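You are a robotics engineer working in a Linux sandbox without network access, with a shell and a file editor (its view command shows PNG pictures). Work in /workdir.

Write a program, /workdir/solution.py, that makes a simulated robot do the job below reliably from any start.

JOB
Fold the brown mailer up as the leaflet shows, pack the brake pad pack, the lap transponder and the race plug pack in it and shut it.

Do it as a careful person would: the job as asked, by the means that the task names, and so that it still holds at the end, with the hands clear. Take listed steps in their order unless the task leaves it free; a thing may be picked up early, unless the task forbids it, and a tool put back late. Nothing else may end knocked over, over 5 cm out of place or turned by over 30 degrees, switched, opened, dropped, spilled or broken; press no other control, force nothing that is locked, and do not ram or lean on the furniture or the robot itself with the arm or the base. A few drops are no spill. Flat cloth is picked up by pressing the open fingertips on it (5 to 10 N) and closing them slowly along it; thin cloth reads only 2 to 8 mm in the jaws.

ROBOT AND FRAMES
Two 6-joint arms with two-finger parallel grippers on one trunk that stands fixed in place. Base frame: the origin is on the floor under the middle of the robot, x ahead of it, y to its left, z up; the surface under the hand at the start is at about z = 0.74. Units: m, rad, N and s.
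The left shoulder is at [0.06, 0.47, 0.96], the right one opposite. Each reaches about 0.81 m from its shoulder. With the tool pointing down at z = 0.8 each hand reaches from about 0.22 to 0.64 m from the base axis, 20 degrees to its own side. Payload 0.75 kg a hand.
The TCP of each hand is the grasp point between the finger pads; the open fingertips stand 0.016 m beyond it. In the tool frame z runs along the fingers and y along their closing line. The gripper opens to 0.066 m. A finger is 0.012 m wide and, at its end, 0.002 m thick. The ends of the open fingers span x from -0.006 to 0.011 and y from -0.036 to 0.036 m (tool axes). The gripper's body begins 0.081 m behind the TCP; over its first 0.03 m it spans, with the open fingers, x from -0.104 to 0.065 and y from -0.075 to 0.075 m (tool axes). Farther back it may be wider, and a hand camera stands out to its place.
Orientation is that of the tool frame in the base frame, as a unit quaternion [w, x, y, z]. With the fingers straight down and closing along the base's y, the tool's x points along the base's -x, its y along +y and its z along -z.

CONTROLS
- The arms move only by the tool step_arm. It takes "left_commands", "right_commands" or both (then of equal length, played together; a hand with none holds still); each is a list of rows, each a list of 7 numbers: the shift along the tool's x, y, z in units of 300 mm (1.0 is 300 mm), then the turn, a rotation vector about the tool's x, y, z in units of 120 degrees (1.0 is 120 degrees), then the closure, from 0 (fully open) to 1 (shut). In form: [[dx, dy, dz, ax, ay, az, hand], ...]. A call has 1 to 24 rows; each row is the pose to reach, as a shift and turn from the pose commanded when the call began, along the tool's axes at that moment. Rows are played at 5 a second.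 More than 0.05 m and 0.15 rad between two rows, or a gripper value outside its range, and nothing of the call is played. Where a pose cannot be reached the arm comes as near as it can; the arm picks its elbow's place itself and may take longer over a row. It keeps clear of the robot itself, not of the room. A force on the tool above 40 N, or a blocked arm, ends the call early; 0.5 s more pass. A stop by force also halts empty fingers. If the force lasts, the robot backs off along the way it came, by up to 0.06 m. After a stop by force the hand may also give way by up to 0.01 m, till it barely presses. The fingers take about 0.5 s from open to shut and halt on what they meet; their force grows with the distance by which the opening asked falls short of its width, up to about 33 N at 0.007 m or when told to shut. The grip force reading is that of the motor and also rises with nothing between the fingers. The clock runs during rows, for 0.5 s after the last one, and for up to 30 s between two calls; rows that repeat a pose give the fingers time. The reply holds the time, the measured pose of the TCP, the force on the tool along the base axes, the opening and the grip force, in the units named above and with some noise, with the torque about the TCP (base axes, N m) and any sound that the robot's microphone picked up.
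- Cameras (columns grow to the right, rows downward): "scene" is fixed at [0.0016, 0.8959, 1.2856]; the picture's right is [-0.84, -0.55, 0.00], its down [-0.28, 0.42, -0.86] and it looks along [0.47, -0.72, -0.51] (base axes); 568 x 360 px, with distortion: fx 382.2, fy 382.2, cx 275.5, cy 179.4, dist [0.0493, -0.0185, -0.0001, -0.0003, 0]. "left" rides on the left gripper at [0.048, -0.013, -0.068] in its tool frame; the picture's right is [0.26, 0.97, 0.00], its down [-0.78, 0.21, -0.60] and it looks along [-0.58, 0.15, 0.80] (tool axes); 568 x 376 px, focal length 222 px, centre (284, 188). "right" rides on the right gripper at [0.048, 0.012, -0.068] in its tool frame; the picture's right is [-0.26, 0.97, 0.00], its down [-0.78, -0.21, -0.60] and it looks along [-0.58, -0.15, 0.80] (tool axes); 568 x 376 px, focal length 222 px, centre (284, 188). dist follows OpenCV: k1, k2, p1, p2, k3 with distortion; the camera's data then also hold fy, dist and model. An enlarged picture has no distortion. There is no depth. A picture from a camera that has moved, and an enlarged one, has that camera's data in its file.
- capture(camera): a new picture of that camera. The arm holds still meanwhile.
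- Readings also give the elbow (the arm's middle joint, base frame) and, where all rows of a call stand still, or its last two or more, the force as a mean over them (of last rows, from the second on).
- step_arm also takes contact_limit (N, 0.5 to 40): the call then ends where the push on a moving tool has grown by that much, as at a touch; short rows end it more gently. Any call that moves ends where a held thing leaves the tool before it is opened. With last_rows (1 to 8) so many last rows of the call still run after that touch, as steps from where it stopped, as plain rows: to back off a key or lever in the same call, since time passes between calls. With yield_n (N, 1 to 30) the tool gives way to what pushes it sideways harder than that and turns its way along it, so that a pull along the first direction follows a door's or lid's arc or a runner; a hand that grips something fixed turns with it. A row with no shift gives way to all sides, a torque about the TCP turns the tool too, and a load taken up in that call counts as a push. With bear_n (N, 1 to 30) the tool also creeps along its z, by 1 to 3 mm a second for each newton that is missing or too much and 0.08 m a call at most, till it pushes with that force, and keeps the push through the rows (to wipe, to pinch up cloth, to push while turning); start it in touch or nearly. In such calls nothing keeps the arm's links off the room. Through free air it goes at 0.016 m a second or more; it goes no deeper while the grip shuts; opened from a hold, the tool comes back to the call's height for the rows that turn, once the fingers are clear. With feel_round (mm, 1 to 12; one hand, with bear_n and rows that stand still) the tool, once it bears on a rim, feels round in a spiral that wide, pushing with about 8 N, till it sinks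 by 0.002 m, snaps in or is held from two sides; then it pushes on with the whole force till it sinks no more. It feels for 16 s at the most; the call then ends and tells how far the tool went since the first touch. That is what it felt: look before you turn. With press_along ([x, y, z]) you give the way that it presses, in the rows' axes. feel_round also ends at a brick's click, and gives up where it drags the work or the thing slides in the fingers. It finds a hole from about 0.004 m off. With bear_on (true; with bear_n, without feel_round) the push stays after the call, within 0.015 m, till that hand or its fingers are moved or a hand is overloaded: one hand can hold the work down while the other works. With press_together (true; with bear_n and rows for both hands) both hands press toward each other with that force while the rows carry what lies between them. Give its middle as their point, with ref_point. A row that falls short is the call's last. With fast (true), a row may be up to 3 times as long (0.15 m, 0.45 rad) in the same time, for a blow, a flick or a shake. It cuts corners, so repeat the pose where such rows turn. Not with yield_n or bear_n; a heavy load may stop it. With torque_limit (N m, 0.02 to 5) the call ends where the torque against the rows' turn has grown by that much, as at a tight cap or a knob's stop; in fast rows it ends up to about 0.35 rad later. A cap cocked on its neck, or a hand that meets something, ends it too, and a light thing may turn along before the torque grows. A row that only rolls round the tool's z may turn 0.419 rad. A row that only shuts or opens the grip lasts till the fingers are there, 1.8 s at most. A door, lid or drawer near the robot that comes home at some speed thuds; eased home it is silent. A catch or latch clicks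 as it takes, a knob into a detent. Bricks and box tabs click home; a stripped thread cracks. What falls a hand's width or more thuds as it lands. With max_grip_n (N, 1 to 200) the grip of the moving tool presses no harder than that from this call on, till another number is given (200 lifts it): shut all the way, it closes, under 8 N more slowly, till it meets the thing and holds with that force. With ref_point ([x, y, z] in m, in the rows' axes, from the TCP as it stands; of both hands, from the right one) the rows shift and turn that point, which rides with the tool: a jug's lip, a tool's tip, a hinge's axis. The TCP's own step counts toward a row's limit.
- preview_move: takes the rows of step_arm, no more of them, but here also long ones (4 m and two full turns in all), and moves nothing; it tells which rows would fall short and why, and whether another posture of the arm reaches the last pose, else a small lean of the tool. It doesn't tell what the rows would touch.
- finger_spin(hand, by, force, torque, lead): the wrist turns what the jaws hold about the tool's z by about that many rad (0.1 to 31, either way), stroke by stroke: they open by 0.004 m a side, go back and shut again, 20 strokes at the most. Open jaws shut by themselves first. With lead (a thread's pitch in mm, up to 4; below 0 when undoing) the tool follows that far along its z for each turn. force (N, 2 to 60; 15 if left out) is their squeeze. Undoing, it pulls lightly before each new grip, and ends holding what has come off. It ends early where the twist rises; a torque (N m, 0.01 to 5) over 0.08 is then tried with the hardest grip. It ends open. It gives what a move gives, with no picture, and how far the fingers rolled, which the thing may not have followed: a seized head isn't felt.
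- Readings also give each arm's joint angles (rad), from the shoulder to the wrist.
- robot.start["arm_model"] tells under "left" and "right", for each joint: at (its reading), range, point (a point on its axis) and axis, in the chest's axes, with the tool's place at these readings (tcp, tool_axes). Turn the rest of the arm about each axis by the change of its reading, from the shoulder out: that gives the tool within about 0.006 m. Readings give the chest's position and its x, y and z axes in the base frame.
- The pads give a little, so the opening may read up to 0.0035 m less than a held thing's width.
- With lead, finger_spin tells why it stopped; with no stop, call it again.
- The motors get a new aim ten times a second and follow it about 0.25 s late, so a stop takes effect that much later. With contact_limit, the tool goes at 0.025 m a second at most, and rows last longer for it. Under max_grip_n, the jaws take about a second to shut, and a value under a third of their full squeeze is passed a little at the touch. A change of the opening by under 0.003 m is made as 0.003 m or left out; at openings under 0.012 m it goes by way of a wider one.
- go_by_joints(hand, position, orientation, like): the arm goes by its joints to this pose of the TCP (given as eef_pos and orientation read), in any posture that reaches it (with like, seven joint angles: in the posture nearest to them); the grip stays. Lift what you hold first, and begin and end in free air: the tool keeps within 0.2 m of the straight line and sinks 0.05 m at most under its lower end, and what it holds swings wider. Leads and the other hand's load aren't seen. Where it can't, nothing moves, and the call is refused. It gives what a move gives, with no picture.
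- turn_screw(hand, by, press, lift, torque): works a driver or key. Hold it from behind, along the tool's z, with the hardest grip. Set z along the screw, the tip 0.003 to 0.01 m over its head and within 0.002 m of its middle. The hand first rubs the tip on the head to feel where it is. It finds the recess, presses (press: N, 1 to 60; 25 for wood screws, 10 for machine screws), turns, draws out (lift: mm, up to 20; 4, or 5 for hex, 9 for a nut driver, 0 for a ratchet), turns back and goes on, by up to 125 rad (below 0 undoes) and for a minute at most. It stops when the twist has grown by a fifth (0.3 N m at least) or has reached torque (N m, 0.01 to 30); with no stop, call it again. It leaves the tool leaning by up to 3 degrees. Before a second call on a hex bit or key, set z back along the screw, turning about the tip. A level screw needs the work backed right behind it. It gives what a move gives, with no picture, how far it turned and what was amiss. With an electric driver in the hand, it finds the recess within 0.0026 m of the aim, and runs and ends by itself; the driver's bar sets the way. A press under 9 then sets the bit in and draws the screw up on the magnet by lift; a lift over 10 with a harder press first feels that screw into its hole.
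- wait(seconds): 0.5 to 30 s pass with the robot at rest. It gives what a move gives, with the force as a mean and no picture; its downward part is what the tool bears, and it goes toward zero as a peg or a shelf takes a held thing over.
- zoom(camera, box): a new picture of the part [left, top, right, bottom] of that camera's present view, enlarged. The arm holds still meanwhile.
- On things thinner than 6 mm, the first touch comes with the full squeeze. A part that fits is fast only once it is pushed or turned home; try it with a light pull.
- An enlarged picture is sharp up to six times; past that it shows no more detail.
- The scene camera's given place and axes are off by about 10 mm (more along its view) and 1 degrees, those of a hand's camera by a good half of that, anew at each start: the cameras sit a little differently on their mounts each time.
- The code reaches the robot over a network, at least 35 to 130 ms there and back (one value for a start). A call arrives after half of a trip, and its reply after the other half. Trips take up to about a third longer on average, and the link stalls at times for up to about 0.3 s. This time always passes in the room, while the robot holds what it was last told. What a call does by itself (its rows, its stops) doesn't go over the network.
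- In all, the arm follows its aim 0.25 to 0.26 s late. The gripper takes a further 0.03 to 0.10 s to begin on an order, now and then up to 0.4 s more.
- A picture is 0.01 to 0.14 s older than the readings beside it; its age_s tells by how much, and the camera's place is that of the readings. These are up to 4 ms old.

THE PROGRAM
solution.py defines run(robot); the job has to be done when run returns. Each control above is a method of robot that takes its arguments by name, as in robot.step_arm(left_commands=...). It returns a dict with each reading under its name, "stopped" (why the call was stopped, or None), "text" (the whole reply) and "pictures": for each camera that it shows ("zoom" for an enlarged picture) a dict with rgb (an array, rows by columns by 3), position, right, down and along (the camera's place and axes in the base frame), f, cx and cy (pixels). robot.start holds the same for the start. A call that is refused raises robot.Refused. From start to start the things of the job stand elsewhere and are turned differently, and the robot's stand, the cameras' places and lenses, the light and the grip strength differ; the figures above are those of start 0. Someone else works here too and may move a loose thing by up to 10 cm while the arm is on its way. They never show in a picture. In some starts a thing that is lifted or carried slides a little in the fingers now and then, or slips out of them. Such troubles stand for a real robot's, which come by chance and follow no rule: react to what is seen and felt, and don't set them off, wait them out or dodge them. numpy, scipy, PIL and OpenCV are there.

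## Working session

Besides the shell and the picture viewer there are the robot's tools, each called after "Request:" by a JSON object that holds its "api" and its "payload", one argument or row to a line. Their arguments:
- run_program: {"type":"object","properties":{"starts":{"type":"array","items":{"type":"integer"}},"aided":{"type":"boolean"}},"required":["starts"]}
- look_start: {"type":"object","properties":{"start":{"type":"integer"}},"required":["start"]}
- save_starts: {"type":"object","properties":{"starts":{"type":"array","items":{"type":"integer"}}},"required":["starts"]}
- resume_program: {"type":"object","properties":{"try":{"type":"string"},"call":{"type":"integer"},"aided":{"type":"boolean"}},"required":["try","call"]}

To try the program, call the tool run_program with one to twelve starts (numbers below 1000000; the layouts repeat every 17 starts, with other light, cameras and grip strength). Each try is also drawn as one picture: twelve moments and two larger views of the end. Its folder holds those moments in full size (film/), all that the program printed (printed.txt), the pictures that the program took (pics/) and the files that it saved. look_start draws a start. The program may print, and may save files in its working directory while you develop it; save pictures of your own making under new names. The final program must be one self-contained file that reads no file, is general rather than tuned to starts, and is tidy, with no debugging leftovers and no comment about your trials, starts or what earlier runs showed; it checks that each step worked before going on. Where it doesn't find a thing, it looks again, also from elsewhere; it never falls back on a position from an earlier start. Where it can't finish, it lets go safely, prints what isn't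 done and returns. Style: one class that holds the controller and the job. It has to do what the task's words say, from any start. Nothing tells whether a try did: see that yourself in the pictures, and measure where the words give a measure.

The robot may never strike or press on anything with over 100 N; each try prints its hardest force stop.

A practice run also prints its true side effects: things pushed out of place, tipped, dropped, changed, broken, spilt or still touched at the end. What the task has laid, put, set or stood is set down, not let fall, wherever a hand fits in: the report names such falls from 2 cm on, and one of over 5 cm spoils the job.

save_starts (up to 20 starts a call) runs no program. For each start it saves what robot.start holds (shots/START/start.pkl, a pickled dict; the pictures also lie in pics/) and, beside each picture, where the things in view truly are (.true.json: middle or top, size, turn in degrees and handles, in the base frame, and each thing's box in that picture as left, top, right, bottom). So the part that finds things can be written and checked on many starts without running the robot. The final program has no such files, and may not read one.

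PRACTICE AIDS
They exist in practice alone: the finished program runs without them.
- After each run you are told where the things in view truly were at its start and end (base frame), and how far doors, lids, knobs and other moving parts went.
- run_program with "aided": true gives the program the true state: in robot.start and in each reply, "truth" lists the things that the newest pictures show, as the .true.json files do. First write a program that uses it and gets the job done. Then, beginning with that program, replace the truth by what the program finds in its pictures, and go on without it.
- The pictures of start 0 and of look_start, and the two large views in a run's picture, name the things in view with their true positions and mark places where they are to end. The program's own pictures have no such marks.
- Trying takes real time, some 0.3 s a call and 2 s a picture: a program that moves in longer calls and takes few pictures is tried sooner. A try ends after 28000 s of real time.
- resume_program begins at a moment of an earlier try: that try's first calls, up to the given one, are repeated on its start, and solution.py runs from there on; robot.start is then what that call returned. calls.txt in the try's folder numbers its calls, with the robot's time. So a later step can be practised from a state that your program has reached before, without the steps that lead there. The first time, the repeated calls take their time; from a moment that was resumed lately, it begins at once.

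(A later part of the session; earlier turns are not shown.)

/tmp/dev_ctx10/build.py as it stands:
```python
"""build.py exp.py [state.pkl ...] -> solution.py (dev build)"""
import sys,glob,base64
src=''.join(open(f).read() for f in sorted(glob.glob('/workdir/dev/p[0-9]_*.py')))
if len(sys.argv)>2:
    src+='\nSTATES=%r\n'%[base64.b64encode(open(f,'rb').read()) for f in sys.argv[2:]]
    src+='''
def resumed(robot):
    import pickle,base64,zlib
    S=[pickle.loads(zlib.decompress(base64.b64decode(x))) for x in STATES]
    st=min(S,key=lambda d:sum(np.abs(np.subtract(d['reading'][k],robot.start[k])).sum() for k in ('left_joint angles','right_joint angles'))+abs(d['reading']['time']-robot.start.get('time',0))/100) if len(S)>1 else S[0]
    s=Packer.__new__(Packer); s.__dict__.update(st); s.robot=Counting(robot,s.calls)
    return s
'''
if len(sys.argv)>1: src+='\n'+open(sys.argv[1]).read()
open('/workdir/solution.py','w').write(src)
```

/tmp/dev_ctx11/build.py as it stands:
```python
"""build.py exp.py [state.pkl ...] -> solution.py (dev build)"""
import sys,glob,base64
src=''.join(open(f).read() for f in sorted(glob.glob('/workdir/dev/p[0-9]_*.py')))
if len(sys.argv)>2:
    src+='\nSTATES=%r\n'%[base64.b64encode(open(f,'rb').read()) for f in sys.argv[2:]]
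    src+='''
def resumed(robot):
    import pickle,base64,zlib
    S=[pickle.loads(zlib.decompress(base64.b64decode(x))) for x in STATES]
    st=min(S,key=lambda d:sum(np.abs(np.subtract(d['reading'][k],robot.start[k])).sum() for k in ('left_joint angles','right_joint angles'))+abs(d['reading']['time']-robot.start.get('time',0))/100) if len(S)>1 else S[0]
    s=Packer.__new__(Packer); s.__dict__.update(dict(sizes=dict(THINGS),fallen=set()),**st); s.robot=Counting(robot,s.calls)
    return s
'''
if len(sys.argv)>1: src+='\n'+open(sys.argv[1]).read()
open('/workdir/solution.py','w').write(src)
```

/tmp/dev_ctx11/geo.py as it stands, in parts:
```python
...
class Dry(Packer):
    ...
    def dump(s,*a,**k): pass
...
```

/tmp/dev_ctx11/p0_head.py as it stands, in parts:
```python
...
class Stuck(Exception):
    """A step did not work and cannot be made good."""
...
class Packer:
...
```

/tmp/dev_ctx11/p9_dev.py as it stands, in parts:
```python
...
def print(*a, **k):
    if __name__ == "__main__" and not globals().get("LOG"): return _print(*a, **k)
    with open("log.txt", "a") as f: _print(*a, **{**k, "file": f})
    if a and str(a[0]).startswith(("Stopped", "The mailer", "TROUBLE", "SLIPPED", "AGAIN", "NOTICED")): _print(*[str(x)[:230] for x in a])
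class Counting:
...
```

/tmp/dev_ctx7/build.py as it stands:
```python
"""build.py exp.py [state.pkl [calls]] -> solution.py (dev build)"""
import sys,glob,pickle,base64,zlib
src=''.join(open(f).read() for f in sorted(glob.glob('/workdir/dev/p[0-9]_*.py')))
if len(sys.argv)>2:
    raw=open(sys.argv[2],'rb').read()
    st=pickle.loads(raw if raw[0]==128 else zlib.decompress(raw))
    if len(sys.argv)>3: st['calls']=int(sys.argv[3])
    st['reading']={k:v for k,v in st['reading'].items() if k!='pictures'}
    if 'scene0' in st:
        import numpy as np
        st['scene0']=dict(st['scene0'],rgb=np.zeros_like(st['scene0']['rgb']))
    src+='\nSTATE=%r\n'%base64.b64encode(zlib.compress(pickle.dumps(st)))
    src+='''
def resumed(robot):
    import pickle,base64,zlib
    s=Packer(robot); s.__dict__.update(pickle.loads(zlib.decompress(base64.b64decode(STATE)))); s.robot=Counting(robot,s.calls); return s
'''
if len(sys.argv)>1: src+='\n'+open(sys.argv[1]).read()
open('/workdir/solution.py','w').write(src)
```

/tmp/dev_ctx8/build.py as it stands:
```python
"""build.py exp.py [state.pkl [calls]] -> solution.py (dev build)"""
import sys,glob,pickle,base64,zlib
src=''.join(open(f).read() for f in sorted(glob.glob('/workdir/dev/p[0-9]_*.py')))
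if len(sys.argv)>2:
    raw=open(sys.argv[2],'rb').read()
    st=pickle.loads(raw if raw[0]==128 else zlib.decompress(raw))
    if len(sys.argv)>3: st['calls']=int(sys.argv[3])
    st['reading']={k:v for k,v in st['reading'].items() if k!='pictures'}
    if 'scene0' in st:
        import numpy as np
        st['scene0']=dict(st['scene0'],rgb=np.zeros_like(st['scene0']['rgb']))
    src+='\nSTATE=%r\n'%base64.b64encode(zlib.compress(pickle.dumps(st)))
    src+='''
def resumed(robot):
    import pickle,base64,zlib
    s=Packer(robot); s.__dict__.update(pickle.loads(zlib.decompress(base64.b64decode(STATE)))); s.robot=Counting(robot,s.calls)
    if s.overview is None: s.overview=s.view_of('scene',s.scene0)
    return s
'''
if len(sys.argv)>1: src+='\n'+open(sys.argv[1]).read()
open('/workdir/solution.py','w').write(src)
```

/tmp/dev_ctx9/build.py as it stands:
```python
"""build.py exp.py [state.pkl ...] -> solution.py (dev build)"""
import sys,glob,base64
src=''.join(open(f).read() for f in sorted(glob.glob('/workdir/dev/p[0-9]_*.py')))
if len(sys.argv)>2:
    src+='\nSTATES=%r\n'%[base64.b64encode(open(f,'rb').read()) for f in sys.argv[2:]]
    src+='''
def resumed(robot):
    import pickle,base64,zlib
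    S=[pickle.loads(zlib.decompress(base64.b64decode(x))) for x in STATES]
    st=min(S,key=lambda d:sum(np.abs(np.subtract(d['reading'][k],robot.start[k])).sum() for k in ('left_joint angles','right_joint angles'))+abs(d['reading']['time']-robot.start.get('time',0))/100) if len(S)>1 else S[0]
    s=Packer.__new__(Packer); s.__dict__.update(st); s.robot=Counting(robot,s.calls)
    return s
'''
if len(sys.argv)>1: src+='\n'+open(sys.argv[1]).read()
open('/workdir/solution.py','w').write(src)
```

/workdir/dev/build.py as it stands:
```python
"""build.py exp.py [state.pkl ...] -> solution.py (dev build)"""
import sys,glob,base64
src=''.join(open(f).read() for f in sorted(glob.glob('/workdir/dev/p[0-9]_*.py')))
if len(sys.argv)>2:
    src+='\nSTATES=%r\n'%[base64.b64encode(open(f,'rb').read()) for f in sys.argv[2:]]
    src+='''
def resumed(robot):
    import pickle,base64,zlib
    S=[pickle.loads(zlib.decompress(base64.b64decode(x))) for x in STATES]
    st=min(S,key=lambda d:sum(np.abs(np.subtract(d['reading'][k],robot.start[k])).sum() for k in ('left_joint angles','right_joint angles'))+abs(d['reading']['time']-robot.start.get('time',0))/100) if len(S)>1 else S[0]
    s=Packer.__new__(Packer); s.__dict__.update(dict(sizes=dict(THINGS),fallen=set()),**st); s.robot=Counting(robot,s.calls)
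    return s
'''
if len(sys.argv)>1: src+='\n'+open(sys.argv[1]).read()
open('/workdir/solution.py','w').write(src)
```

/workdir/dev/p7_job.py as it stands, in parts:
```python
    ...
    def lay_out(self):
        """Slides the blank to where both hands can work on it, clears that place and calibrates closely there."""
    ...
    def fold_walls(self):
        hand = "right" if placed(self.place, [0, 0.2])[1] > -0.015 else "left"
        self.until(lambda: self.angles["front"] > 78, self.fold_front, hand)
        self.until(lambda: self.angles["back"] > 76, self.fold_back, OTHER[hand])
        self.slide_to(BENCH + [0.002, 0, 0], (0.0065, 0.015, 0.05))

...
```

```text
truly, parts that move: brown mailer right front ear turns from 90 (shut) to 0 (open) degrees: -0 at the start, -45.8 to 160.5 on the way, 89.5 at the end; brown mailer left front ear turns from 90 (shut) to 0 (open) degrees: -0 at the start, -45.8 to 158.8 on the way, 89.9 at the end; brown mailer left outer wall turns from 90 (shut) to 0 (open) degrees: -0 at the start, -0 to 90.4 on the way, 89.6 at the end; brown mailer right wall top turns from 90 (shut) to 0 (open) degrees: 0 at the start, -0.4 to 98.7 on the way, 80.8 at the end; brown mailer right outer wall turns from 90 (shut) to 0 (open) degrees: -0 at the start, -0 to 90.5 on the way, 89.6 at the end; brown mailer right inner wall turns from 90 (shut) to 0 (open) degrees: 0 at the start, 0 to 100.7 on the way, 98.5 at the end; brown mailer front wall turns from 90 (shut) to 0 (open) degrees: 0 at the start, 0 to 151.4 on the way, 89.2 at the end; brown mailer left wall top turns from 90 (shut) to 0 (open) degrees: 0 at the start, -0.4 to 98.1 on the way, 81.1 at the end
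The mailer is folded, packed and shut.

start 1015: the program ran to its end; ended at 853 s after 461 calls; force stops 0; side effects: none; picture: runs/070_start1015/film.png
truly, at the start (base frame, m): brown mailer middle [0.344, 0.044, 0.741], turned -107.0 degrees; brake pad pack middle [0.38, 0.339, 0.748], turned 122.0 degrees; brown mailer inside top [0.348, 0.043, 0.743], turned -107.0 degrees; lap transponder middle [0.403, -0.258, 0.749], turned 148.0 degrees; race plug pack middle [0.564, -0.338, 0.751], turned -107.0 degrees; brown mailer left outer wall middle [0.379, 0.157, 0.741], turned to -0.0 degrees (shut 90.0, open 0.0); brown mailer front wall middle [0.265, 0.069, 0.741], turned to 0.0 degrees (shut 90.0, open 0.0); brown mailer left front ear middle [0.298, 0.172, 0.741], turned to -0.0 degrees (shut 90.0, open 0.0); brown mailer left wall top middle [0.389, 0.189, 0.741], turned to 0.0 degrees (shut 90.0, open 0.0); brown mailer back wall middle [0.424, 0.02, 0.741], turned to -0.0 degrees (shut 90.0, open 0.0); brown mailer left back ear middle [0.455, 0.124, 0.741], turned to 0.0 degrees (shut 90.0, open 0.0); brown mailer right back ear middle [0.391, -0.084, 0.741], turned to 0.0 degrees (shut 90.0, open 0.0); brown mailer left inner wall middle [0.398, 0.22, 0.741], turned to 0.0 degrees (shut 90.0, open 0.0); brown mailer right lid wing middle [0.474, -0.099, 0.741], turned to 0.0 degrees (shut 90.0, open 0.0); brown mailer right inner wall middle [0.29, -0.131, 0.741], turned to 0.0 degrees (shut 90.0, open 0.0); brown mailer right wall top middle [0.3, -0.1, 0.741], turned to 0.0 degrees (shut 90.0, open 0.0)
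truly, at the end (base frame, m): brown mailer middle [0.381, 0.0, 0.741], turned -87.0 degrees; brown mailer left wall top middle [0.377, 0.085, 0.801], turned to 81.3 degrees (shut 90.0, open 0.0); brown mailer right wall top middle [0.385, -0.085, 0.801], turned to 81.8 degrees (shut 90.0, open 0.0); brown mailer left front ear middle [0.346, 0.083, 0.77], turned to 89.8 degrees (shut 90.0, open 0.0); brown mailer left outer wall middle [0.377, 0.088, 0.771], turned to 89.6 degrees (shut 90.0, open 0.0); brown mailer left lid wing middle [0.378, 0.076, 0.777], turned to 90.9 degrees (shut 90.0, open 0.0); brown mailer left inner wall middle [0.377, 0.081, 0.773], turned to 97.9 degrees (shut 90.0, open 0.0); brown mailer right outer wall middle [0.385, -0.089, 0.771], turned to 89.6 degrees (shut 90.0, open 0.0); brown mailer right lid wing middle [0.385, -0.077, 0.777], turned to 89.9 degrees (shut 90.0, open 0.0); brown mailer right inner wall middle [0.385, -0.082, 0.772], turned to 97.4 degrees (shut 90.0, open 0.0); brown mailer lid middle [0.381, 0.0, 0.798], turned to 91.2 degrees (shut 90.0, open 0.0); brown mailer front wall middle [0.327, -0.003, 0.771], turned to 89.2 degrees (shut 90.0, open 0.0); brown mailer tuck flap middle [0.33, -0.003, 0.77], turned to 88.4 degrees (shut 90.0, open 0.0); brown mailer back wall middle [0.434, 0.002, 0.771], turned to 91.2 degrees (shut 90.0, open 0.0)
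truly, parts that move: brown mailer left outer wall turns from 90 (shut) to 0 (open) degrees: -0 at the start, -0 to 90.4 on the way, 89.6 at the end; brown mailer front wall turns from 90 (shut) to 0 (open) degrees: 0 at the start, 0 to 150.4 on the way, 89.2 at the end; brown mailer left front ear turns from 90 (shut) to 0 (open) degrees: -0 at the start, -42.3 to 160 on the way, 89.8 at the end; brown mailer left wall top turns from 90 (shut) to 0 (open) degrees: 0 at the start, -0.4 to 98.3 on the way, 81.3 at the end; brown mailer back wall turns from 90 (shut) to 0 (open) degrees: -0 at the start, -0 to 148.3 on the way, 91.2 at the end; brown mailer left back ear turns from 90 (shut) to 0 (open) degrees: 0 at the start, -27.8 to 159.9 on the way, 89.9 at the end; brown mailer right back ear turns from 90 (shut) to 0 (open) degrees: 0 at the start, -27.8 to 159.5 on the way, 89.5 at the end; brown mailer left inner wall turns from 90 (shut) to 0 (open) degrees: 0 at the start, 0 to 101.6 on the way, 97.9 at the end
The mailer is folded, packed and shut.

start 1016: the program ran to its end; ended at 920 s after 507 calls; force stops 0; side effects: none; picture: runs/070_start1016/film.png
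truly, at the start (base frame, m): brown mailer middle [0.332, -0.048, 0.741], turned -109.0 degrees; brake pad pack middle [0.39, 0.221, 0.748], turned 121.0 degrees; brown mailer inside top [0.336, -0.049, 0.743], turned -109.0 degrees; lap transponder middle [0.36, -0.365, 0.749], turned 113.0 degrees; race plug pack middle [0.387, -0.457, 0.751], turned -20.0 degrees; brown mailer right inner wall middle [0.273, -0.222, 0.741], turned to 0.0 degrees (shut 90.0, open 0.0); brown mailer right wall top middle [0.284, -0.191, 0.741], turned to 0.0 degrees (shut 90.0, open 0.0); brown mailer left front ear middle [0.289, 0.081, 0.741], turned to -0.0 degrees (shut 90.0, open 0.0); brown mailer right back ear middle [0.375, -0.177, 0.741], turned to 0.0 degrees (shut 90.0, open 0.0); brown mailer front wall middle [0.253, -0.021, 0.741], turned to 0.0 degrees (shut 90.0, open 0.0); brown mailer right outer wall middle [0.294, -0.16, 0.741], turned to -0.0 degrees (shut 90.0, open 0.0); brown mailer left outer wall middle [0.37, 0.064, 0.741], turned to -0.0 degrees (shut 90.0, open 0.0); brown mailer left wall top middle [0.38, 0.095, 0.741], turned to 0.0 degrees (shut 90.0, open 0.0); brown mailer right lid wing middle [0.458, -0.194, 0.741], turned to 0.0 degrees (shut 90.0, open 0.0); brown mailer left inner wall middle [0.391, 0.126, 0.741], turned to 0.0 degrees (shut 90.0, open 0.0); brown mailer left back ear middle [0.445, 0.029, 0.741], turned to 0.0 degrees (shut 90.0, open 0.0)
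truly, at the end (base frame, m): brown mailer middle [0.386, -0.005, 0.741], turned -88.0 degrees; brown mailer left wall top middle [0.384, 0.08, 0.801], turned to 80.4 degrees (shut 90.0, open 0.0); brown mailer right wall top middle [0.388, -0.09, 0.801], turned to 81.4 degrees (shut 90.0, open 0.0); brown mailer left outer wall middle [0.384, 0.084, 0.771], turned to 89.6 degrees (shut 90.0, open 0.0); brown mailer left inner wall middle [0.384, 0.077, 0.773], turned to 98.8 degrees (shut 90.0, open 0.0); brown mailer right outer wall middle [0.389, -0.093, 0.771], turned to 89.6 degrees (shut 90.0, open 0.0); brown mailer right inner wall middle [0.388, -0.086, 0.773], turned to 97.8 degrees (shut 90.0, open 0.0); brown mailer lid middle [0.387, -0.005, 0.798], turned to 91.3 degrees (shut 90.0, open 0.0); brown mailer front wall middle [0.332, -0.006, 0.771], turned to 89.2 degrees (shut 90.0, open 0.0); brown mailer tuck flap middle [0.335, -0.006, 0.77], turned to 88.3 degrees (shut 90.0, open 0.0); brown mailer back wall middle [0.44, -0.003, 0.771], turned to 91.2 degrees (shut 90.0, open 0.0); mailer leaflet middle [0.703, -0.182, 0.873], turned -97.0 degrees
truly, parts that move: brown mailer right inner wall turns from 90 (shut) to 0 (open) degrees: 0 at the start, 0 to 102.5 on the way, 97.8 at the end; brown mailer right wall top turns from 90 (shut) to 0 (open) degrees: 0 at the start, -0.4 to 98.1 on the way, 81.4 at the end; brown mailer left front ear turns from 90 (shut) to 0 (open) degrees: -0 at the start, -34.6 to 158.6 on the way, 89.5 at the end; brown mailer right back ear turns from 90 (shut) to 0 (open) degrees: 0 at the start, -27.8 to 160.8 on the way, 89.5 at the end; brown mailer front wall turns from 90 (shut) to 0 (open) degrees: 0 at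 the start, 0 to 148.5 on the way, 89.2 at the end; brown mailer right outer wall turns from 90 (shut) to 0 (open) degrees: -0 at the start, -0.5 to 90.4 on the way, 89.6 at the end; brown mailer left outer wall turns from 90 (shut) to 0 (open) degrees: -0 at the start, -0 to 90.4 on the way, 89.6 at the end; brown mailer left wall top turns from 90 (shut) to 0 (open) degrees: 0 at the start, -0.4 to 98.8 on the way, 80.4 at the end
The mailer is folded, packed and shut.

start 1017: the program ran to its end; ended at 879 s after 471 calls; force stops 0; side effects: none; picture: runs/070_start1017/film.png
truly, at the start (base frame, m): brown mailer middle [0.359, 0.072, 0.741], turned -78.0 degrees; brake pad pack middle [0.332, 0.325, 0.748], turned 167.0 degrees; brown mailer inside top [0.363, 0.072, 0.743], turned -78.0 degrees; lap transponder middle [0.446, -0.355, 0.749], turned 59.0 degrees; race plug pack middle [0.298, -0.264, 0.751], turned 153.0 degrees; brown mailer left outer wall middle [0.334, 0.187, 0.741], turned to -0.0 degrees (shut 90.0, open 0.0); brown mailer front wall middle [0.277, 0.054, 0.741], turned to 0.0 degrees (shut 90.0, open 0.0); brown mailer left front ear middle [0.256, 0.161, 0.741], turned to -0.0 degrees (shut 90.0, open 0.0); brown mailer left wall top middle [0.327, 0.219, 0.741], turned to 0.0 degrees (shut 90.0, open 0.0); brown mailer back wall middle [0.441, 0.089, 0.741], turned to -0.0 degrees (shut 90.0, open 0.0); brown mailer left back ear middle [0.417, 0.195, 0.741], turned to 0.0 degrees (shut 90.0, open 0.0); brown mailer left inner wall middle [0.321, 0.251, 0.741], turned to 0.0 degrees (shut 90.0, open 0.0); brown mailer right outer wall middle [0.383, -0.044, 0.741], turned to -0.0 degrees (shut 90.0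, open 0.0); brown mailer right front ear middle [0.301, -0.052, 0.741], turned to -0.0 degrees (shut 90.0, open 0.0); brown mailer right back ear middle [0.462, -0.018, 0.741], turned to 0.0 degrees (shut 90.0, open 0.0); brown mailer lid middle [0.521, 0.106, 0.741], turned to -0.0 degrees (shut 90.0, open 0.0)
truly, at the end (base frame, m): brown mailer middle [0.381, -0.005, 0.741], turned -89.0 degrees; brown mailer left wall top middle [0.38, 0.08, 0.801], turned to 81.3 degrees (shut 90.0, open 0.0); brown mailer right wall top middle [0.382, -0.091, 0.801], turned to 80.8 degrees (shut 90.0, open 0.0); brown mailer left outer wall middle [0.38, 0.083, 0.771], turned to 89.6 degrees (shut 90.0, open 0.0); brown mailer left inner wall middle [0.38, 0.076, 0.773], turned to 98.0 degrees (shut 90.0, open 0.0); brown mailer left lid wing middle [0.381, 0.071, 0.777], turned to 90.8 degrees (shut 90.0, open 0.0); brown mailer right outer wall middle [0.382, -0.094, 0.771], turned to 89.6 degrees (shut 90.0, open 0.0); brown mailer right inner wall middle [0.382, -0.087, 0.773], turned to 98.4 degrees (shut 90.0, open 0.0); brown mailer lid middle [0.381, -0.005, 0.798], turned to 91.3 degrees (shut 90.0, open 0.0); brown mailer front wall middle [0.326, -0.006, 0.771], turned to 89.3 degrees (shut 90.0, open 0.0); brown mailer tuck flap middle [0.33, -0.006, 0.77], turned to 88.2 degrees (shut 90.0, open 0.0); brown mailer back wall middle [0.434, -0.005, 0.771], turned to 91.1 degrees (shut 90.0, open 0.0)
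truly, parts that move: brown mailer left outer wall turns from 90 (shut) to 0 (open) degrees: -0 at the start, -0 to 90.4 on the way, 89.6 at the end; brown mailer front wall turns from 90 (shut) to 0 (open) degrees: 0 at the start, -0.1 to 149.6 on the way, 89.3 at the end; brown mailer left front ear turns from 90 (shut) to 0 (open) degrees: -0 at the start, -39.2 to 160.8 on the way, 89.7 at the end; brown mailer left wall top turns from 90 (shut) to 0 (open) degrees: 0 at the start, -0.4 to 98.5 on the way, 81.3 at the end; brown mailer back wall turns from 90 (shut) to 0 (open) degrees: -0 at the start, -0 to 148.6 on the way, 91.1 at the end; brown mailer left back ear turns from 90 (shut) to 0 (open) degrees: 0 at the start, -28.9 to 155 on the way, 89.5 at the end; brown mailer left inner wall turns from 90 (shut) to 0 (open) degrees: 0 at the start, 0 to 100.1 on the way, 98 at the end; brown mailer right outer wall turns from 90 (shut) to 0 (open) degrees: -0 at the start, -0 to 90.4 on the way, 89.6 at the end
The mailer is folded, packed and shut.

start 1018: the program ran to its end; ended at 876 s after 467 calls; force stops 0; side effects: none; picture: runs/070_start1018/film.png
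truly, at the start (base frame, m): brown mailer middle [0.415, -0.14, 0.741], turned -20.0 degrees; brake pad pack middle [0.446, 0.355, 0.748], turned -161.0 degrees; brown mailer inside top [0.416, -0.136, 0.743], turned -20.0 degrees; lap transponder middle [0.511, -0.356, 0.749], turned -83.0 degrees; race plug pack middle [0.408, -0.334, 0.751], turned -162.0 degrees; brown mailer front wall middle [0.386, -0.218, 0.741], turned to 0.0 degrees (shut 90.0, open 0.0); brown mailer right front ear middle [0.489, -0.254, 0.741], turned to -0.0 degrees (shut 90.0, open 0.0); brown mailer left lid wing middle [0.38, 0.05, 0.741], turned to 0.0 degrees (shut 90.0, open 0.0); brown mailer left back ear middle [0.341, -0.025, 0.741], turned to 0.0 degrees (shut 90.0, open 0.0); brown mailer left front ear middle [0.285, -0.179, 0.741], turned to -0.0 degrees (shut 90.0, open 0.0); brown mailer lid middle [0.472, 0.015, 0.741], turned to -0.0 degrees (shut 90.0, open 0.0); brown mailer right outer wall middle [0.526, -0.181, 0.741], turned to -0.0 degrees (shut 90.0, open 0.0); brown mailer tuck flap middle [0.499, 0.089, 0.741], turned to -0.0 degrees (shut 90.0, open 0.0); brown mailer back wall middle [0.444, -0.061, 0.741], turned to -0.0 degrees (shut 90.0, open 0.0); brown mailer right wall top middle [0.557, -0.192, 0.741], turned to 0.0 degrees (shut 90.0, open 0.0); brown mailer left outer wall middle [0.304, -0.099, 0.741], turned to -0.0 degrees (shut 90.0, open 0.0)
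truly, at the end (base frame, m): brown mailer middle [0.38, 0.005, 0.741], turned -90.0 degrees; brown mailer left wall top middle [0.379, 0.09, 0.801], turned to 80.9 degrees (shut 90.0, open 0.0); brown mailer right wall top middle [0.38, -0.08, 0.801], turned to 80.6 degrees (shut 90.0, open 0.0); brown mailer left outer wall middle [0.379, 0.094, 0.771], turned to 89.6 degrees (shut 90.0, open 0.0); brown mailer left inner wall middle [0.379, 0.087, 0.773], turned to 98.3 degrees (shut 90.0, open 0.0); brown mailer right outer wall middle [0.38, -0.083, 0.771], turned to 89.6 degrees (shut 90.0, open 0.0); brown mailer right inner wall middle [0.38, -0.076, 0.773], turned to 98.6 degrees (shut 90.0, open 0.0); brown mailer lid middle [0.38, 0.005, 0.798], turned to 91.4 degrees (shut 90.0, open 0.0); brown mailer front wall middle [0.325, 0.005, 0.771], turned to 89.3 degrees (shut 90.0, open 0.0); brown mailer back wall middle [0.433, 0.005, 0.771], turned to 91.1 degrees (shut 90.0, open 0.0)
truly, parts that move: brown mailer front wall turns from 90 (shut) to 0 (open) degrees: 0 at the start, 0 to 147.5 on the way, 89.3 at the end; brown mailer right front ear turns from 90 (shut) to 0 (open) degrees: -0 at the start, -30.2 to 159.4 on the way, 89.5 at the end; brown mailer left lid wing turns from 90 (shut) to 0 (open) degrees: 0 at the start, -0.3 to 157.2 on the way, 92.7 at the end; brown mailer left back ear turns from 90 (shut) to 0 (open) degrees: 0 at the start, -28.4 to 156.4 on the way, 89.6 at the end; brown mailer left front ear turns from 90 (shut) to 0 (open) degrees: -0 at the start, -30.2 to 158.3 on the way, 89.8 at the end; brown mailer lid turns from 90 (shut) to 0 (open) degrees: -0 at the start, -8.5 to 91.4 on the way, 91.4 at the end; brown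 mailer right outer wall turns from 90 (shut) to 0 (open) degrees: -0 at the start, -0.1 to 90.4 on the way, 89.6 at the end; brown mailer tuck flap turns from 90 (shut) to 0 (open) degrees: -0 at the start, -2.4 to 113.8 on the way, 88.2 at the end
The mailer is folded, packed and shut.

start 1019: the program ran to its end; ended at 500 s after 318 calls; force stops 0; side effects: none; picture: runs/070_start1019/film.png
truly, at the start (base frame, m): brown mailer middle [0.333, 0.03, 0.741], turned -83.0 degrees; brake pad pack middle [0.388, 0.375, 0.748], turned 100.0 degrees; brown mailer inside top [0.337, 0.031, 0.743], turned -83.0 degrees; lap transponder middle [0.509, -0.126, 0.749], turned -85.0 degrees; race plug pack middle [0.438, -0.254, 0.751], turned 17.0 degrees; brown mailer left wall top middle [0.315, 0.18, 0.741], turned to 0.0 degrees (shut 90.0, open 0.0); brown mailer left inner wall middle [0.311, 0.212, 0.741], turned to 0.0 degrees (shut 90.0, open 0.0); brown mailer left back ear middle [0.402, 0.148, 0.741], turned to 0.0 degrees (shut 90.0, open 0.0); brown mailer left outer wall middle [0.319, 0.147, 0.741], turned to -0.0 degrees (shut 90.0, open 0.0); brown mailer right wall top middle [0.351, -0.12, 0.741], turned to 0.0 degrees (shut 90.0, open 0.0); brown mailer right outer wall middle [0.347, -0.087, 0.741], turned to -0.0 degrees (shut 90.0, open 0.0); brown mailer right inner wall middle [0.355, -0.152, 0.741], turned to 0.0 degrees (shut 90.0, open 0.0); brown mailer right front ear middle [0.265, -0.087, 0.741], turned to -0.0 degrees (shut 90.0, open 0.0); brown mailer left lid wing middle [0.486, 0.148, 0.741], turned to 0.0 degrees (shut 90.0, open 0.0); brown mailer right back ear middle [0.428, -0.068, 0.741],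 turned to 0.0 degrees (shut 90.0, open 0.0); brown mailer left front ear middle [0.239, 0.128, 0.741], turned to -0.0 degrees (shut 90.0, open 0.0)
truly, at the end (base frame, m): brown mailer middle [0.344, -0.007, 0.742], turned -79.0 degrees; brake pad pack middle [0.388, 0.375, 0.748], turned 100.0 degrees; brown mailer inside top [0.348, -0.006, 0.743], turned -79.0 degrees; lap transponder middle [0.333, -0.323, 0.749], turned -44.0 degrees; race plug pack middle [0.473, -0.323, 0.751], turned 17.0 degrees; brown mailer left lid wing middle [0.39, 0.102, 0.853], turned to -0.1 degrees (shut 90.0, open 0.0); brown mailer right lid wing middle [0.427, -0.092, 0.853], turned to 0.0 degrees (shut 90.0, open 0.0); brown mailer tuck flap middle [0.412, 0.006, 0.93], turned to 0.0 degrees (shut 90.0, open 0.0); brown mailer right front ear middle [0.303, -0.125, 0.769], turned to -13.0 degrees (shut 90.0, open 0.0); brown mailer left back ear middle [0.386, 0.111, 0.769], turned to -11.9 degrees (shut 90.0, open 0.0); brown mailer left inner wall middle [0.31, 0.173, 0.742], turned to 0.1 degrees (shut 90.0, open 0.0); brown mailer lid middle [0.408, 0.005, 0.852], turned to 5.8 degrees (shut 90.0, open 0.0); brown mailer right inner wall middle [0.379, -0.187, 0.741], turned to 0.1 degrees (shut 90.0, open 0.0); brown mailer left front ear middle [0.262, 0.088, 0.769], turned to -13.0 degrees (shut 90.0, open 0.0); brown mailer left wall top middle [0.316, 0.141, 0.742], turned to -0.1 degrees (shut 90.0, open 0.0); brown mailer right wall top middle [0.373, -0.155, 0.742], turned to -0.1 degrees (shut 90.0, open 0.0)
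truly, parts that move: brown mailer left wall top turns from 90 (shut) to 0 (open) degrees: 0 at the start, -0.1 to 0 on the way, -0.1 at the end; brown mailer left inner wall turns from 90 (shut) to 0 (open) degrees: 0 at the start, 0 to 0.1 on the way, 0.1 at the end; brown mailer left back ear turns from 90 (shut) to 0 (open) degrees: 0 at the start, -12 to 0.1 on the way, -11.9 at the end; brown mailer left outer wall turns from 90 (shut) to 0 (open) degrees: -0 at the start, -0 to 3.4 on the way, 0 at the end; brown mailer right wall top turns from 90 (shut) to 0 (open) degrees: 0 at the start, -0.1 to 0 on the way, -0.1 at the end; brown mailer right outer wall turns from 90 (shut) to 0 (open) degrees: -0 at the start, -0 to 3.4 on the way, 0 at the end; brown mailer right inner wall turns from 90 (shut) to 0 (open) degrees: 0 at the start, 0 to 0.1 on the way, 0.1 at the end; brown mailer right front ear turns from 90 (shut) to 0 (open) degrees: -0 at the start, -27.9 to -0 on the way, -13 at the end
Stopped: the mailer could not be slid into place. Not done: the front and back walls; the ears; the side walls; packing the brake pad pack; packing the lap transponder; packing the race plug pack; the lid's wings; shutting the lid.

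start 1020: the program ran to its end; ended at 946 s after 521 calls; force stops 0; side effects: none; picture: runs/070_start1020/film.png
truly, at the start (base frame, m): brown mailer middle [0.483, 0.195, 0.741], turned 33.0 degrees; brake pad pack middle [0.308, 0.513, 0.748], turned 66.0 degrees; brown mailer inside top [0.481, 0.198, 0.743], turned 33.0 degrees; lap transponder middle [0.477, -0.118, 0.749], turned -170.0 degrees; race plug pack middle [0.519, -0.265, 0.751], turned 111.0 degrees; brown mailer back wall middle [0.438, 0.265, 0.741], turned to -0.0 degrees (shut 90.0, open 0.0); brown mailer lid middle [0.394, 0.334, 0.741], turned to -0.0 degrees (shut 90.0, open 0.0); brown mailer left back ear middle [0.347, 0.205, 0.741], turned to 0.0 degrees (shut 90.0, open 0.0); brown mailer left lid wing middle [0.311, 0.281, 0.741], turned to 0.0 degrees (shut 90.0, open 0.0); brown mailer right back ear middle [0.53, 0.323, 0.741], turned to 0.0 degrees (shut 90.0, open 0.0); brown mailer right lid wing middle [0.476, 0.388, 0.741], turned to 0.0 degrees (shut 90.0, open 0.0); brown mailer tuck flap middle [0.351, 0.4, 0.741], turned to -0.0 degrees (shut 90.0, open 0.0); brown mailer left outer wall middle [0.384, 0.131, 0.741], turned to -0.0 degrees (shut 90.0, open 0.0); brown mailer left wall top middle [0.356, 0.113, 0.741], turned to 0.0 degrees (shut 90.0, open 0.0); brown mailer right outer wall middle [0.582, 0.259, 0.741], turned to -0.0 degrees (shut 90.0, open 0.0); brown mailer front wall middle [0.528, 0.125, 0.741], turned to 0.0 degrees (shut 90.0, open 0.0)
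truly, at the end (base frame, m): brown mailer middle [0.385, -0.001, 0.741], turned -87.0 degrees; brown mailer left wall top middle [0.381, 0.084, 0.801], turned to 80.9 degrees (shut 90.0, open 0.0); brown mailer right wall top middle [0.39, -0.086, 0.801], turned to 80.3 degrees (shut 90.0, open 0.0); brown mailer left outer wall middle [0.381, 0.087, 0.771], turned to 89.6 degrees (shut 90.0, open 0.0); brown mailer left lid wing middle [0.382, 0.075, 0.777], turned to 92.3 degrees (shut 90.0, open 0.0); brown mailer right outer wall middle [0.39, -0.089, 0.771], turned to 89.6 degrees (shut 90.0, open 0.0); brown mailer left inner wall middle [0.381, 0.08, 0.773], turned to 98.3 degrees (shut 90.0, open 0.0); brown mailer right lid wing middle [0.39, -0.077, 0.777], turned to 92.3 degrees (shut 90.0, open 0.0); brown mailer right inner wall middle [0.389, -0.082, 0.773], turned to 98.9 degrees (shut 90.0, open 0.0); brown mailer lid middle [0.386, -0.001, 0.799], turned to 90.5 degrees (shut 90.0, open 0.0); brown mailer tuck flap middle [0.334, -0.004, 0.772], turned to 89.1 degrees (shut 90.0, open 0.0); brown mailer front wall middle [0.331, -0.004, 0.771], turned to 89.2 degrees (shut 90.0, open 0.0); brown mailer back wall middle [0.439, 0.002, 0.771], turned to 91.1 degrees (shut 90.0, open 0.0)
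truly, parts that move: brown mailer back wall turns from 90 (shut) to 0 (open) degrees: -0 at the start, -0 to 146.7 on the way, 91.1 at the end; brown mailer lid turns from 90 (shut) to 0 (open) degrees: -0 at the start, -8.6 to 90.5 on the way, 90.5 at the end; brown mailer left back ear turns from 90 (shut) to 0 (open) degrees: 0 at the start, -24.3 to 160.4 on the way, 90 at the end; brown mailer left lid wing turns from 90 (shut) to 0 (open) degrees: 0 at the start, 0 to 156.6 on the way, 92.3 at the end; brown mailer right back ear turns from 90 (shut) to 0 (open) degrees: 0 at the start, -24.3 to 160.9 on the way, 89.5 at the end; brown mailer right lid wing turns from 90 (shut) to 0 (open) degrees: 0 at the start, 0 to 156.7 on the way, 92.3 at the end; brown mailer tuck flap turns from 90 (shut) to 0 (open) degrees: -0 at the start, -1.9 to 111.2 on the way, 89.1 at the end; brown mailer left outer wall turns from 90 (shut) to 0 (open) degrees: -0 at the start, -0 to 90.5 on the way, 89.6 at the end
The mailer is folded, packed and shut.

start 1021: the program ran to its end; ended at 860 s after 467 calls; force stops 0; side effects: none; picture: runs/070_start1021/film.png
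truly, at the start (base frame, m): brown mailer middle [0.445, -0.124, 0.741], turned -134.0 degrees; brake pad pack middle [0.475, 0.143, 0.748], turned 172.0 degrees; brown mailer inside top [0.448, -0.127, 0.743], turned -134.0 degrees; lap transponder middle [0.487, -0.464, 0.749], turned -38.0 degrees; race plug pack middle [0.364, -0.411, 0.751], turned 45.0 degrees; brown mailer front wall middle [0.384, -0.067, 0.741], turned to 0.0 degrees (shut 90.0, open 0.0); brown mailer right front ear middle [0.31, -0.146, 0.741], turned to -0.0 degrees (shut 90.0, open 0.0); brown mailer left front ear middle [0.46, 0.011, 0.741], turned to -0.0 degrees (shut 90.0, open 0.0); brown mailer right outer wall middle [0.363, -0.21, 0.741], turned to -0.0 degrees (shut 90.0, open 0.0); brown mailer right wall top middle [0.341, -0.234, 0.741], turned to 0.0 degrees (shut 90.0, open 0.0); brown mailer left outer wall middle [0.526, -0.039, 0.741], turned to -0.0 degrees (shut 90.0, open 0.0); brown mailer right inner wall middle [0.318, -0.257, 0.741], turned to 0.0 degrees (shut 90.0, open 0.0); brown mailer left wall top middle [0.549, -0.015, 0.741], turned to 0.0 degrees (shut 90.0, open 0.0); brown mailer right back ear middle [0.429, -0.26, 0.741], turned to 0.0 degrees (shut 90.0, open 0.0); brown mailer back wall middle [0.505, -0.182, 0.741], turned to -0.0 degrees (shut 90.0, open 0.0); brown mailer right lid wing middle [0.497, -0.31, 0.741], turned to 0.0 degrees (shut 90.0, open 0.0)
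truly, at the end (base frame, m): brown mailer middle [0.379, -0.001, 0.741], turned -88.0 degrees; brown mailer left wall top middle [0.376, 0.084, 0.801], turned to 80.9 degrees (shut 90.0, open 0.0); brown mailer right wall top middle [0.382, -0.086, 0.801], turned to 80.5 degrees (shut 90.0, open 0.0); brown mailer left outer wall middle [0.376, 0.088, 0.771], turned to 89.6 degrees (shut 90.0, open 0.0); brown mailer left lid wing middle [0.377, 0.076, 0.777], turned to 90.4 degrees (shut 90.0, open 0.0); brown mailer left inner wall middle [0.376, 0.081, 0.773], turned to 98.4 degrees (shut 90.0, open 0.0); brown mailer right outer wall middle [0.382, -0.089, 0.771], turned to 89.6 degrees (shut 90.0, open 0.0); brown mailer right inner wall middle [0.382, -0.082, 0.773], turned to 98.7 degrees (shut 90.0, open 0.0); brown mailer lid middle [0.38, -0.001, 0.798], turned to 91.4 degrees (shut 90.0, open 0.0); brown mailer front wall middle [0.325, -0.003, 0.771], turned to 89.3 degrees (shut 90.0, open 0.0); brown mailer tuck flap middle [0.328, -0.003, 0.77], turned to 88.2 degrees (shut 90.0, open 0.0); brown mailer back wall middle [0.433, 0.001, 0.771], turned to 91.1 degrees (shut 90.0, open 0.0)
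truly, parts that move: brown mailer front wall turns from 90 (shut) to 0 (open) degrees: 0 at the start, 0 to 148.2 on the way, 89.3 at the end; brown mailer right front ear turns from 90 (shut) to 0 (open) degrees: -0 at the start, -33.5 to 160 on the way, 89.5 at the end; brown mailer left front ear turns from 90 (shut) to 0 (open) degrees: -0 at the start, -33.5 to 158.6 on the way, 89.9 at the end; brown mailer right outer wall turns from 90 (shut) to 0 (open) degrees: -0 at the start, -0.2 to 90.4 on the way, 89.6 at the end; brown mailer right wall top turns from 90 (shut) to 0 (open) degrees: 0 at the start, -0.4 to 98.2 on the way, 80.5 at the end; brown mailer left outer wall turns from 90 (shut) to 0 (open) degrees: -0 at the start, -0 to 90.4 on the way, 89.6 at the end; brown mailer right inner wall turns from 90 (shut) to 0 (open) degrees: 0 at the start, 0 to 100.1 on the way, 98.7 at the end; brown mailer left wall top turns from 90 (shut) to 0 (open) degrees: 0 at the start, -0.5 to 98.8 on the way, 80.9 at the end
The mailer is folded, packed and shut.
```

```bash
cd /workdir && cp solution.py /workdir/dev/old/final_070.py
ls runs/070_start1019/pics | wc -l; ls runs/070_start1019/pics | tail -8; sed -n '150,200p' runs/070_start1019/calls.txt | tr '\n' ';'; cat dev/pics.py
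```

```text
250
346_zoom.json
346_zoom.png
352_left.json
352_left.png
353_right.json
353_right.png
354_zoom.json
354_zoom.png
150 226.3 s wait;151 229.3 s step_arm;152 230.5 s step_arm;153 232.5 s step_arm;154 234.8 s step_arm;155 237.5 s step_arm;156 237.6 s capture;157 237.7 s capture;158 237.8 s zoom;159 243.4 s step_arm;160 248.4 s step_arm;161 253.2 s step_arm;162 259.8 s wait;163 263.4 s step_arm;164 266.6 s step_arm;165 268.0 s step_arm;166 269.8 s step_arm;167 271.6 s step_arm;168 271.8 s capture;169 271.9 s capture;170 272.0 s zoom;171 275.6 s step_arm;172 277.0 s go_by_joints;173 278.5 s step_arm;174 283.5 s step_arm;175 285.1 s step_arm;176 285.2 s capture;177 285.3 s capture;178 285.4 s zoom;179 288.0 s step_arm;180 289.2 s go_by_joints;181 290.8 s step_arm;182 295.8 s step_arm;183 297.4 s step_arm;184 297.5 s capture;185 297.6 s capture;186 297.7 s zoom;187 300.1 s step_arm;188 301.3 s go_by_joints;189 303.0 s step_arm;190 308.1 s step_arm;191 309.7 s step_arm;192 309.8 s capture;193 309.9 s capture;194 310.1 s zoom;195 312.4 s step_arm;196 313.6 s go_by_joints;197 315.3 s step_arm;198 320.3 s step_arm;199 321.9 s step_arm;200 322.1 s capture;"""pics.py run[_startN] first count cols [scale] [filter]: montage of the run's pictures (negative first counts from the end)"""
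import sys,glob,cv2,numpy as np
r=sys.argv[1].split('_'); run=glob.glob('/workdir/runs/%03d_start%s'%(int(r[0]),r[1] if len(r)>1 else '*'))[0]; fs=sorted(glob.glob(run+'/pics/*.png'),key=lambda f:int(f.split('/')[-1].split('_')[0]))
if len(sys.argv)>6: fs=[f for f in fs if any(k in f.split('/')[-1] for k in sys.argv[6].split(','))]
a=int(sys.argv[2]); n=int(sys.argv[3]); c=int(sys.argv[4]); sc=float(sys.argv[5]) if len(sys.argv)>5 else 1
fs=fs[a:][:n]; ims=[cv2.resize(cv2.imread(f),None,fx=sc,fy=sc,interpolation=cv2.INTER_AREA) for f in fs]
h=max(i.shape[0] for i in ims);w=max(i.shape[1] for i in ims); W=np.zeros((h*((len(ims)+c-1)//c),w*c,3),'u1')
for k,(i,f) in enumerate(zip(ims,fs)):
    i=(255*(i/255.)**.8).astype('u1'); cv2.putText(i,f.split('/')[-1][:-4],(3,14),0,.45,(0,255,255),1); W[k//c*h:k//c*h+i.shape[0],k%c*w:k%c*w+i.shape[1]]=i
cv2.imwrite('/tmp/a.png',W)
```

View /workdir/runs/070_start1019/film.png

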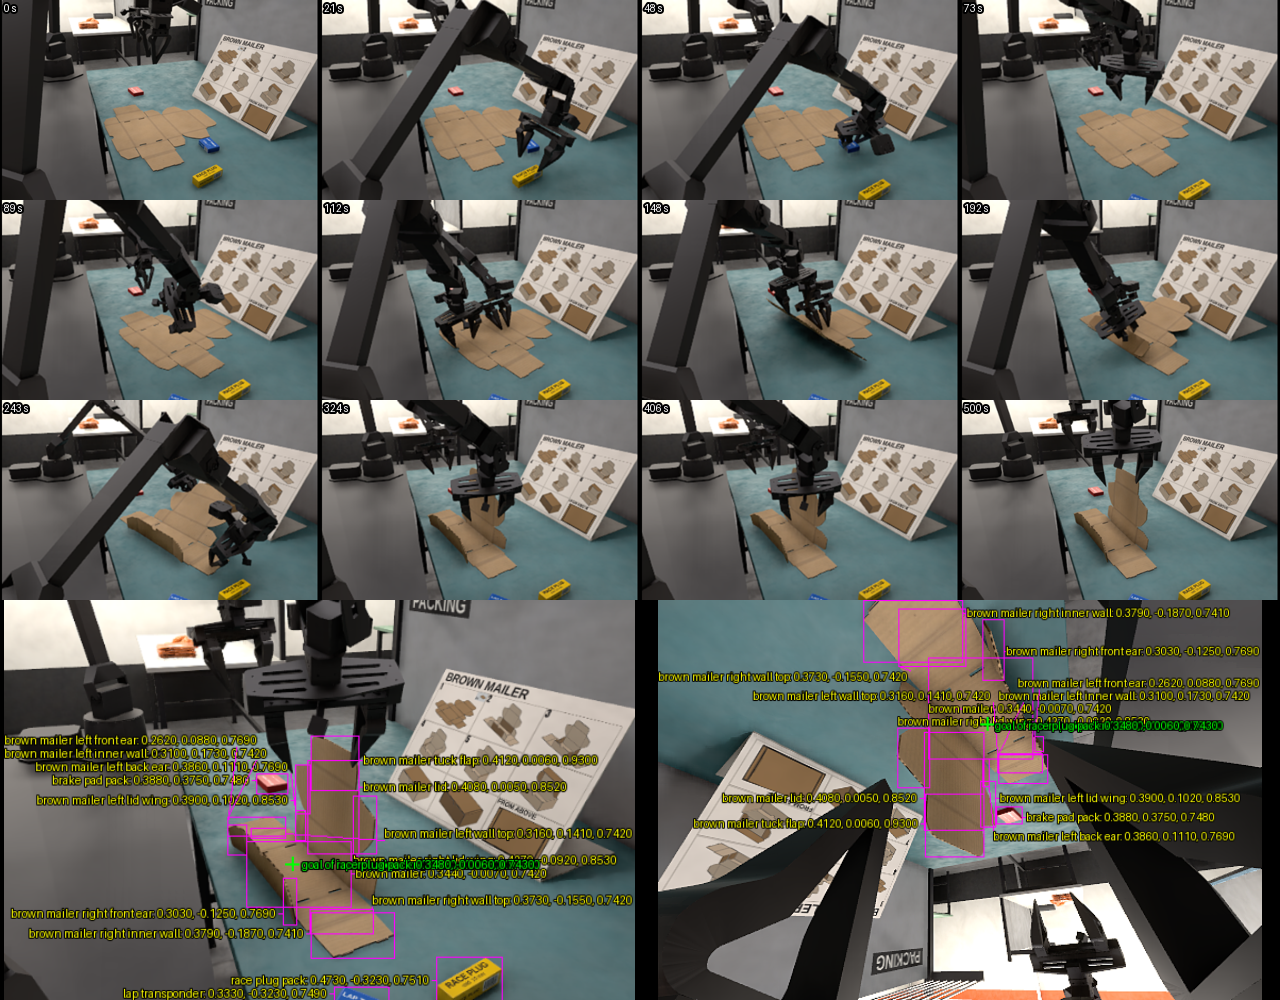

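```bash
cd /workdir && cat > dev/h4.py <<'E'
_pt = Packer.press_tracks
def press_tracks(self, way):
    self.dump(); print("press_tracks #%d" % self.robot.n, self.place, way[-1], len(way))
    self.count = self.__dict__.get("count", 0) + (self.angles["back"] > 60)
    if self.count > 3: raise Stuck("enough")
    return _pt(self, way)
Packer.press_tracks = press_tracks
def run(robot):
    s = Packer(Counting(robot))
    try: s.lay_out(); s.fold_walls()
    except Stuck as e: print("Stopped", e)
E
python3 dev/build.py dev/h4.py
```

```text
(no output)
```

Request:
{"api": "run_program", "payload": {
  "starts": [1019],
  "aided": true
}}

```text
start 1019: the program ran to its end; ended at 195 s after 133 calls; force stops 0; side effects: post box is still touched; picture: runs/071_start1019/film.png
truly, at the start (base frame, m): brown mailer middle [0.333, 0.03, 0.741], turned -83.0 degrees; brake pad pack middle [0.388, 0.375, 0.748], turned 100.0 degrees; brown mailer inside top [0.337, 0.031, 0.743], turned -83.0 degrees; lap transponder middle [0.509, -0.126, 0.749], turned -85.0 degrees; race plug pack middle [0.438, -0.254, 0.751], turned 17.0 degrees; brown mailer left wall top middle [0.315, 0.18, 0.741], turned to 0.0 degrees (shut 90.0, open 0.0); brown mailer left inner wall middle [0.311, 0.212, 0.741], turned to 0.0 degrees (shut 90.0, open 0.0); brown mailer left back ear middle [0.402, 0.148, 0.741], turned to 0.0 degrees (shut 90.0, open 0.0); brown mailer left outer wall middle [0.319, 0.147, 0.741], turned to -0.0 degrees (shut 90.0, open 0.0); brown mailer right wall top middle [0.351, -0.12, 0.741], turned to 0.0 degrees (shut 90.0, open 0.0); brown mailer right outer wall middle [0.347, -0.087, 0.741], turned to -0.0 degrees (shut 90.0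, open 0.0); brown mailer right inner wall middle [0.355, -0.152, 0.741], turned to 0.0 degrees (shut 90.0, open 0.0); brown mailer right front ear middle [0.265, -0.087, 0.741], turned to -0.0 degrees (shut 90.0, open 0.0); brown mailer left lid wing middle [0.486, 0.148, 0.741], turned to 0.0 degrees (shut 90.0, open 0.0); brown mailer right back ear middle [0.428, -0.068, 0.741], turned to 0.0 degrees (shut 90.0, open 0.0); brown mailer left front ear middle [0.239, 0.128, 0.741], turned to -0.0 degrees (shut 90.0, open 0.0)
truly, at the end (base frame, m): brown mailer middle [0.4, -0.034, 0.741], turned -67.0 degrees; brake pad pack middle [0.388, 0.375, 0.748], turned 100.0 degrees; brown mailer inside top [0.404, -0.033, 0.743], turned -67.0 degrees; lap transponder middle [0.333, -0.323, 0.749], turned -47.0 degrees; race plug pack middle [0.473, -0.323, 0.751], turned 17.0 degrees; brown mailer front wall middle [0.349, -0.056, 0.771], turned to 87.3 degrees (shut 90.0, open 0.0); brown mailer back wall middle [0.476, -0.001, 0.749], turned to 15.0 degrees (shut 90.0, open 0.0); brown mailer left back ear middle [0.432, 0.098, 0.749], turned to 0.1 degrees (shut 90.0, open 0.0); brown mailer left outer wall middle [0.353, 0.074, 0.742], turned to 0.1 degrees (shut 90.0, open 0.0); brown mailer right front ear middle [0.386, -0.158, 0.769], turned to -15.3 degrees (shut 90.0, open 0.0); brown mailer left wall top middle [0.34, 0.104, 0.742], turned to -0.0 degrees (shut 90.0, open 0.0); brown mailer left front ear middle [0.301, 0.04, 0.769], turned to -15.3 degrees (shut 90.0, open 0.0); brown mailer lid middle [0.549, 0.03, 0.77], turned to -0.0 degrees (shut 90.0, open 0.0); brown mailer right outer wall middle [0.447, -0.142, 0.742], turned to 0.3 degrees (shut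 90.0, open 0.0); brown mailer left lid wing middle [0.51, 0.121, 0.77], turned to 0.1 degrees (shut 90.0, open 0.0); brown mailer right back ear middle [0.518, -0.102, 0.749], turned to 0.1 degrees (shut 90.0, open 0.0)
truly, parts that move: brown mailer left wall top turns from 90 (shut) to 0 (open) degrees: 0 at the start, 0 to 0 on the way, -0 at the end; brown mailer left inner wall turns from 90 (shut) to 0 (open) degrees: 0 at the start, 0 to 0 on the way, 0 at the end; brown mailer left back ear turns from 90 (shut) to 0 (open) degrees: 0 at the start, 0 to 0.1 on the way, 0.1 at the end; brown mailer left outer wall turns from 90 (shut) to 0 (open) degrees: -0 at the start, -0 to 3.4 on the way, 0.1 at the end; brown mailer right wall top turns from 90 (shut) to 0 (open) degrees: 0 at the start, -0.1 to 0 on the way, -0.1 at the end; brown mailer right outer wall turns from 90 (shut) to 0 (open) degrees: -0 at the start, -0 to 3.4 on the way, 0.3 at the end; brown mailer right inner wall turns from 90 (shut) to 0 (open) degrees: 0 at the start, 0 to 0.1 on the way, 0.1 at the end; brown mailer right front ear turns from 90 (shut) to 0 (open) degrees: -0 at the start, -32.2 to -0 on the way, -15.3 at the end
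Stopped the right arm cannot reach [ 0.365 -0.081  0.821]
```

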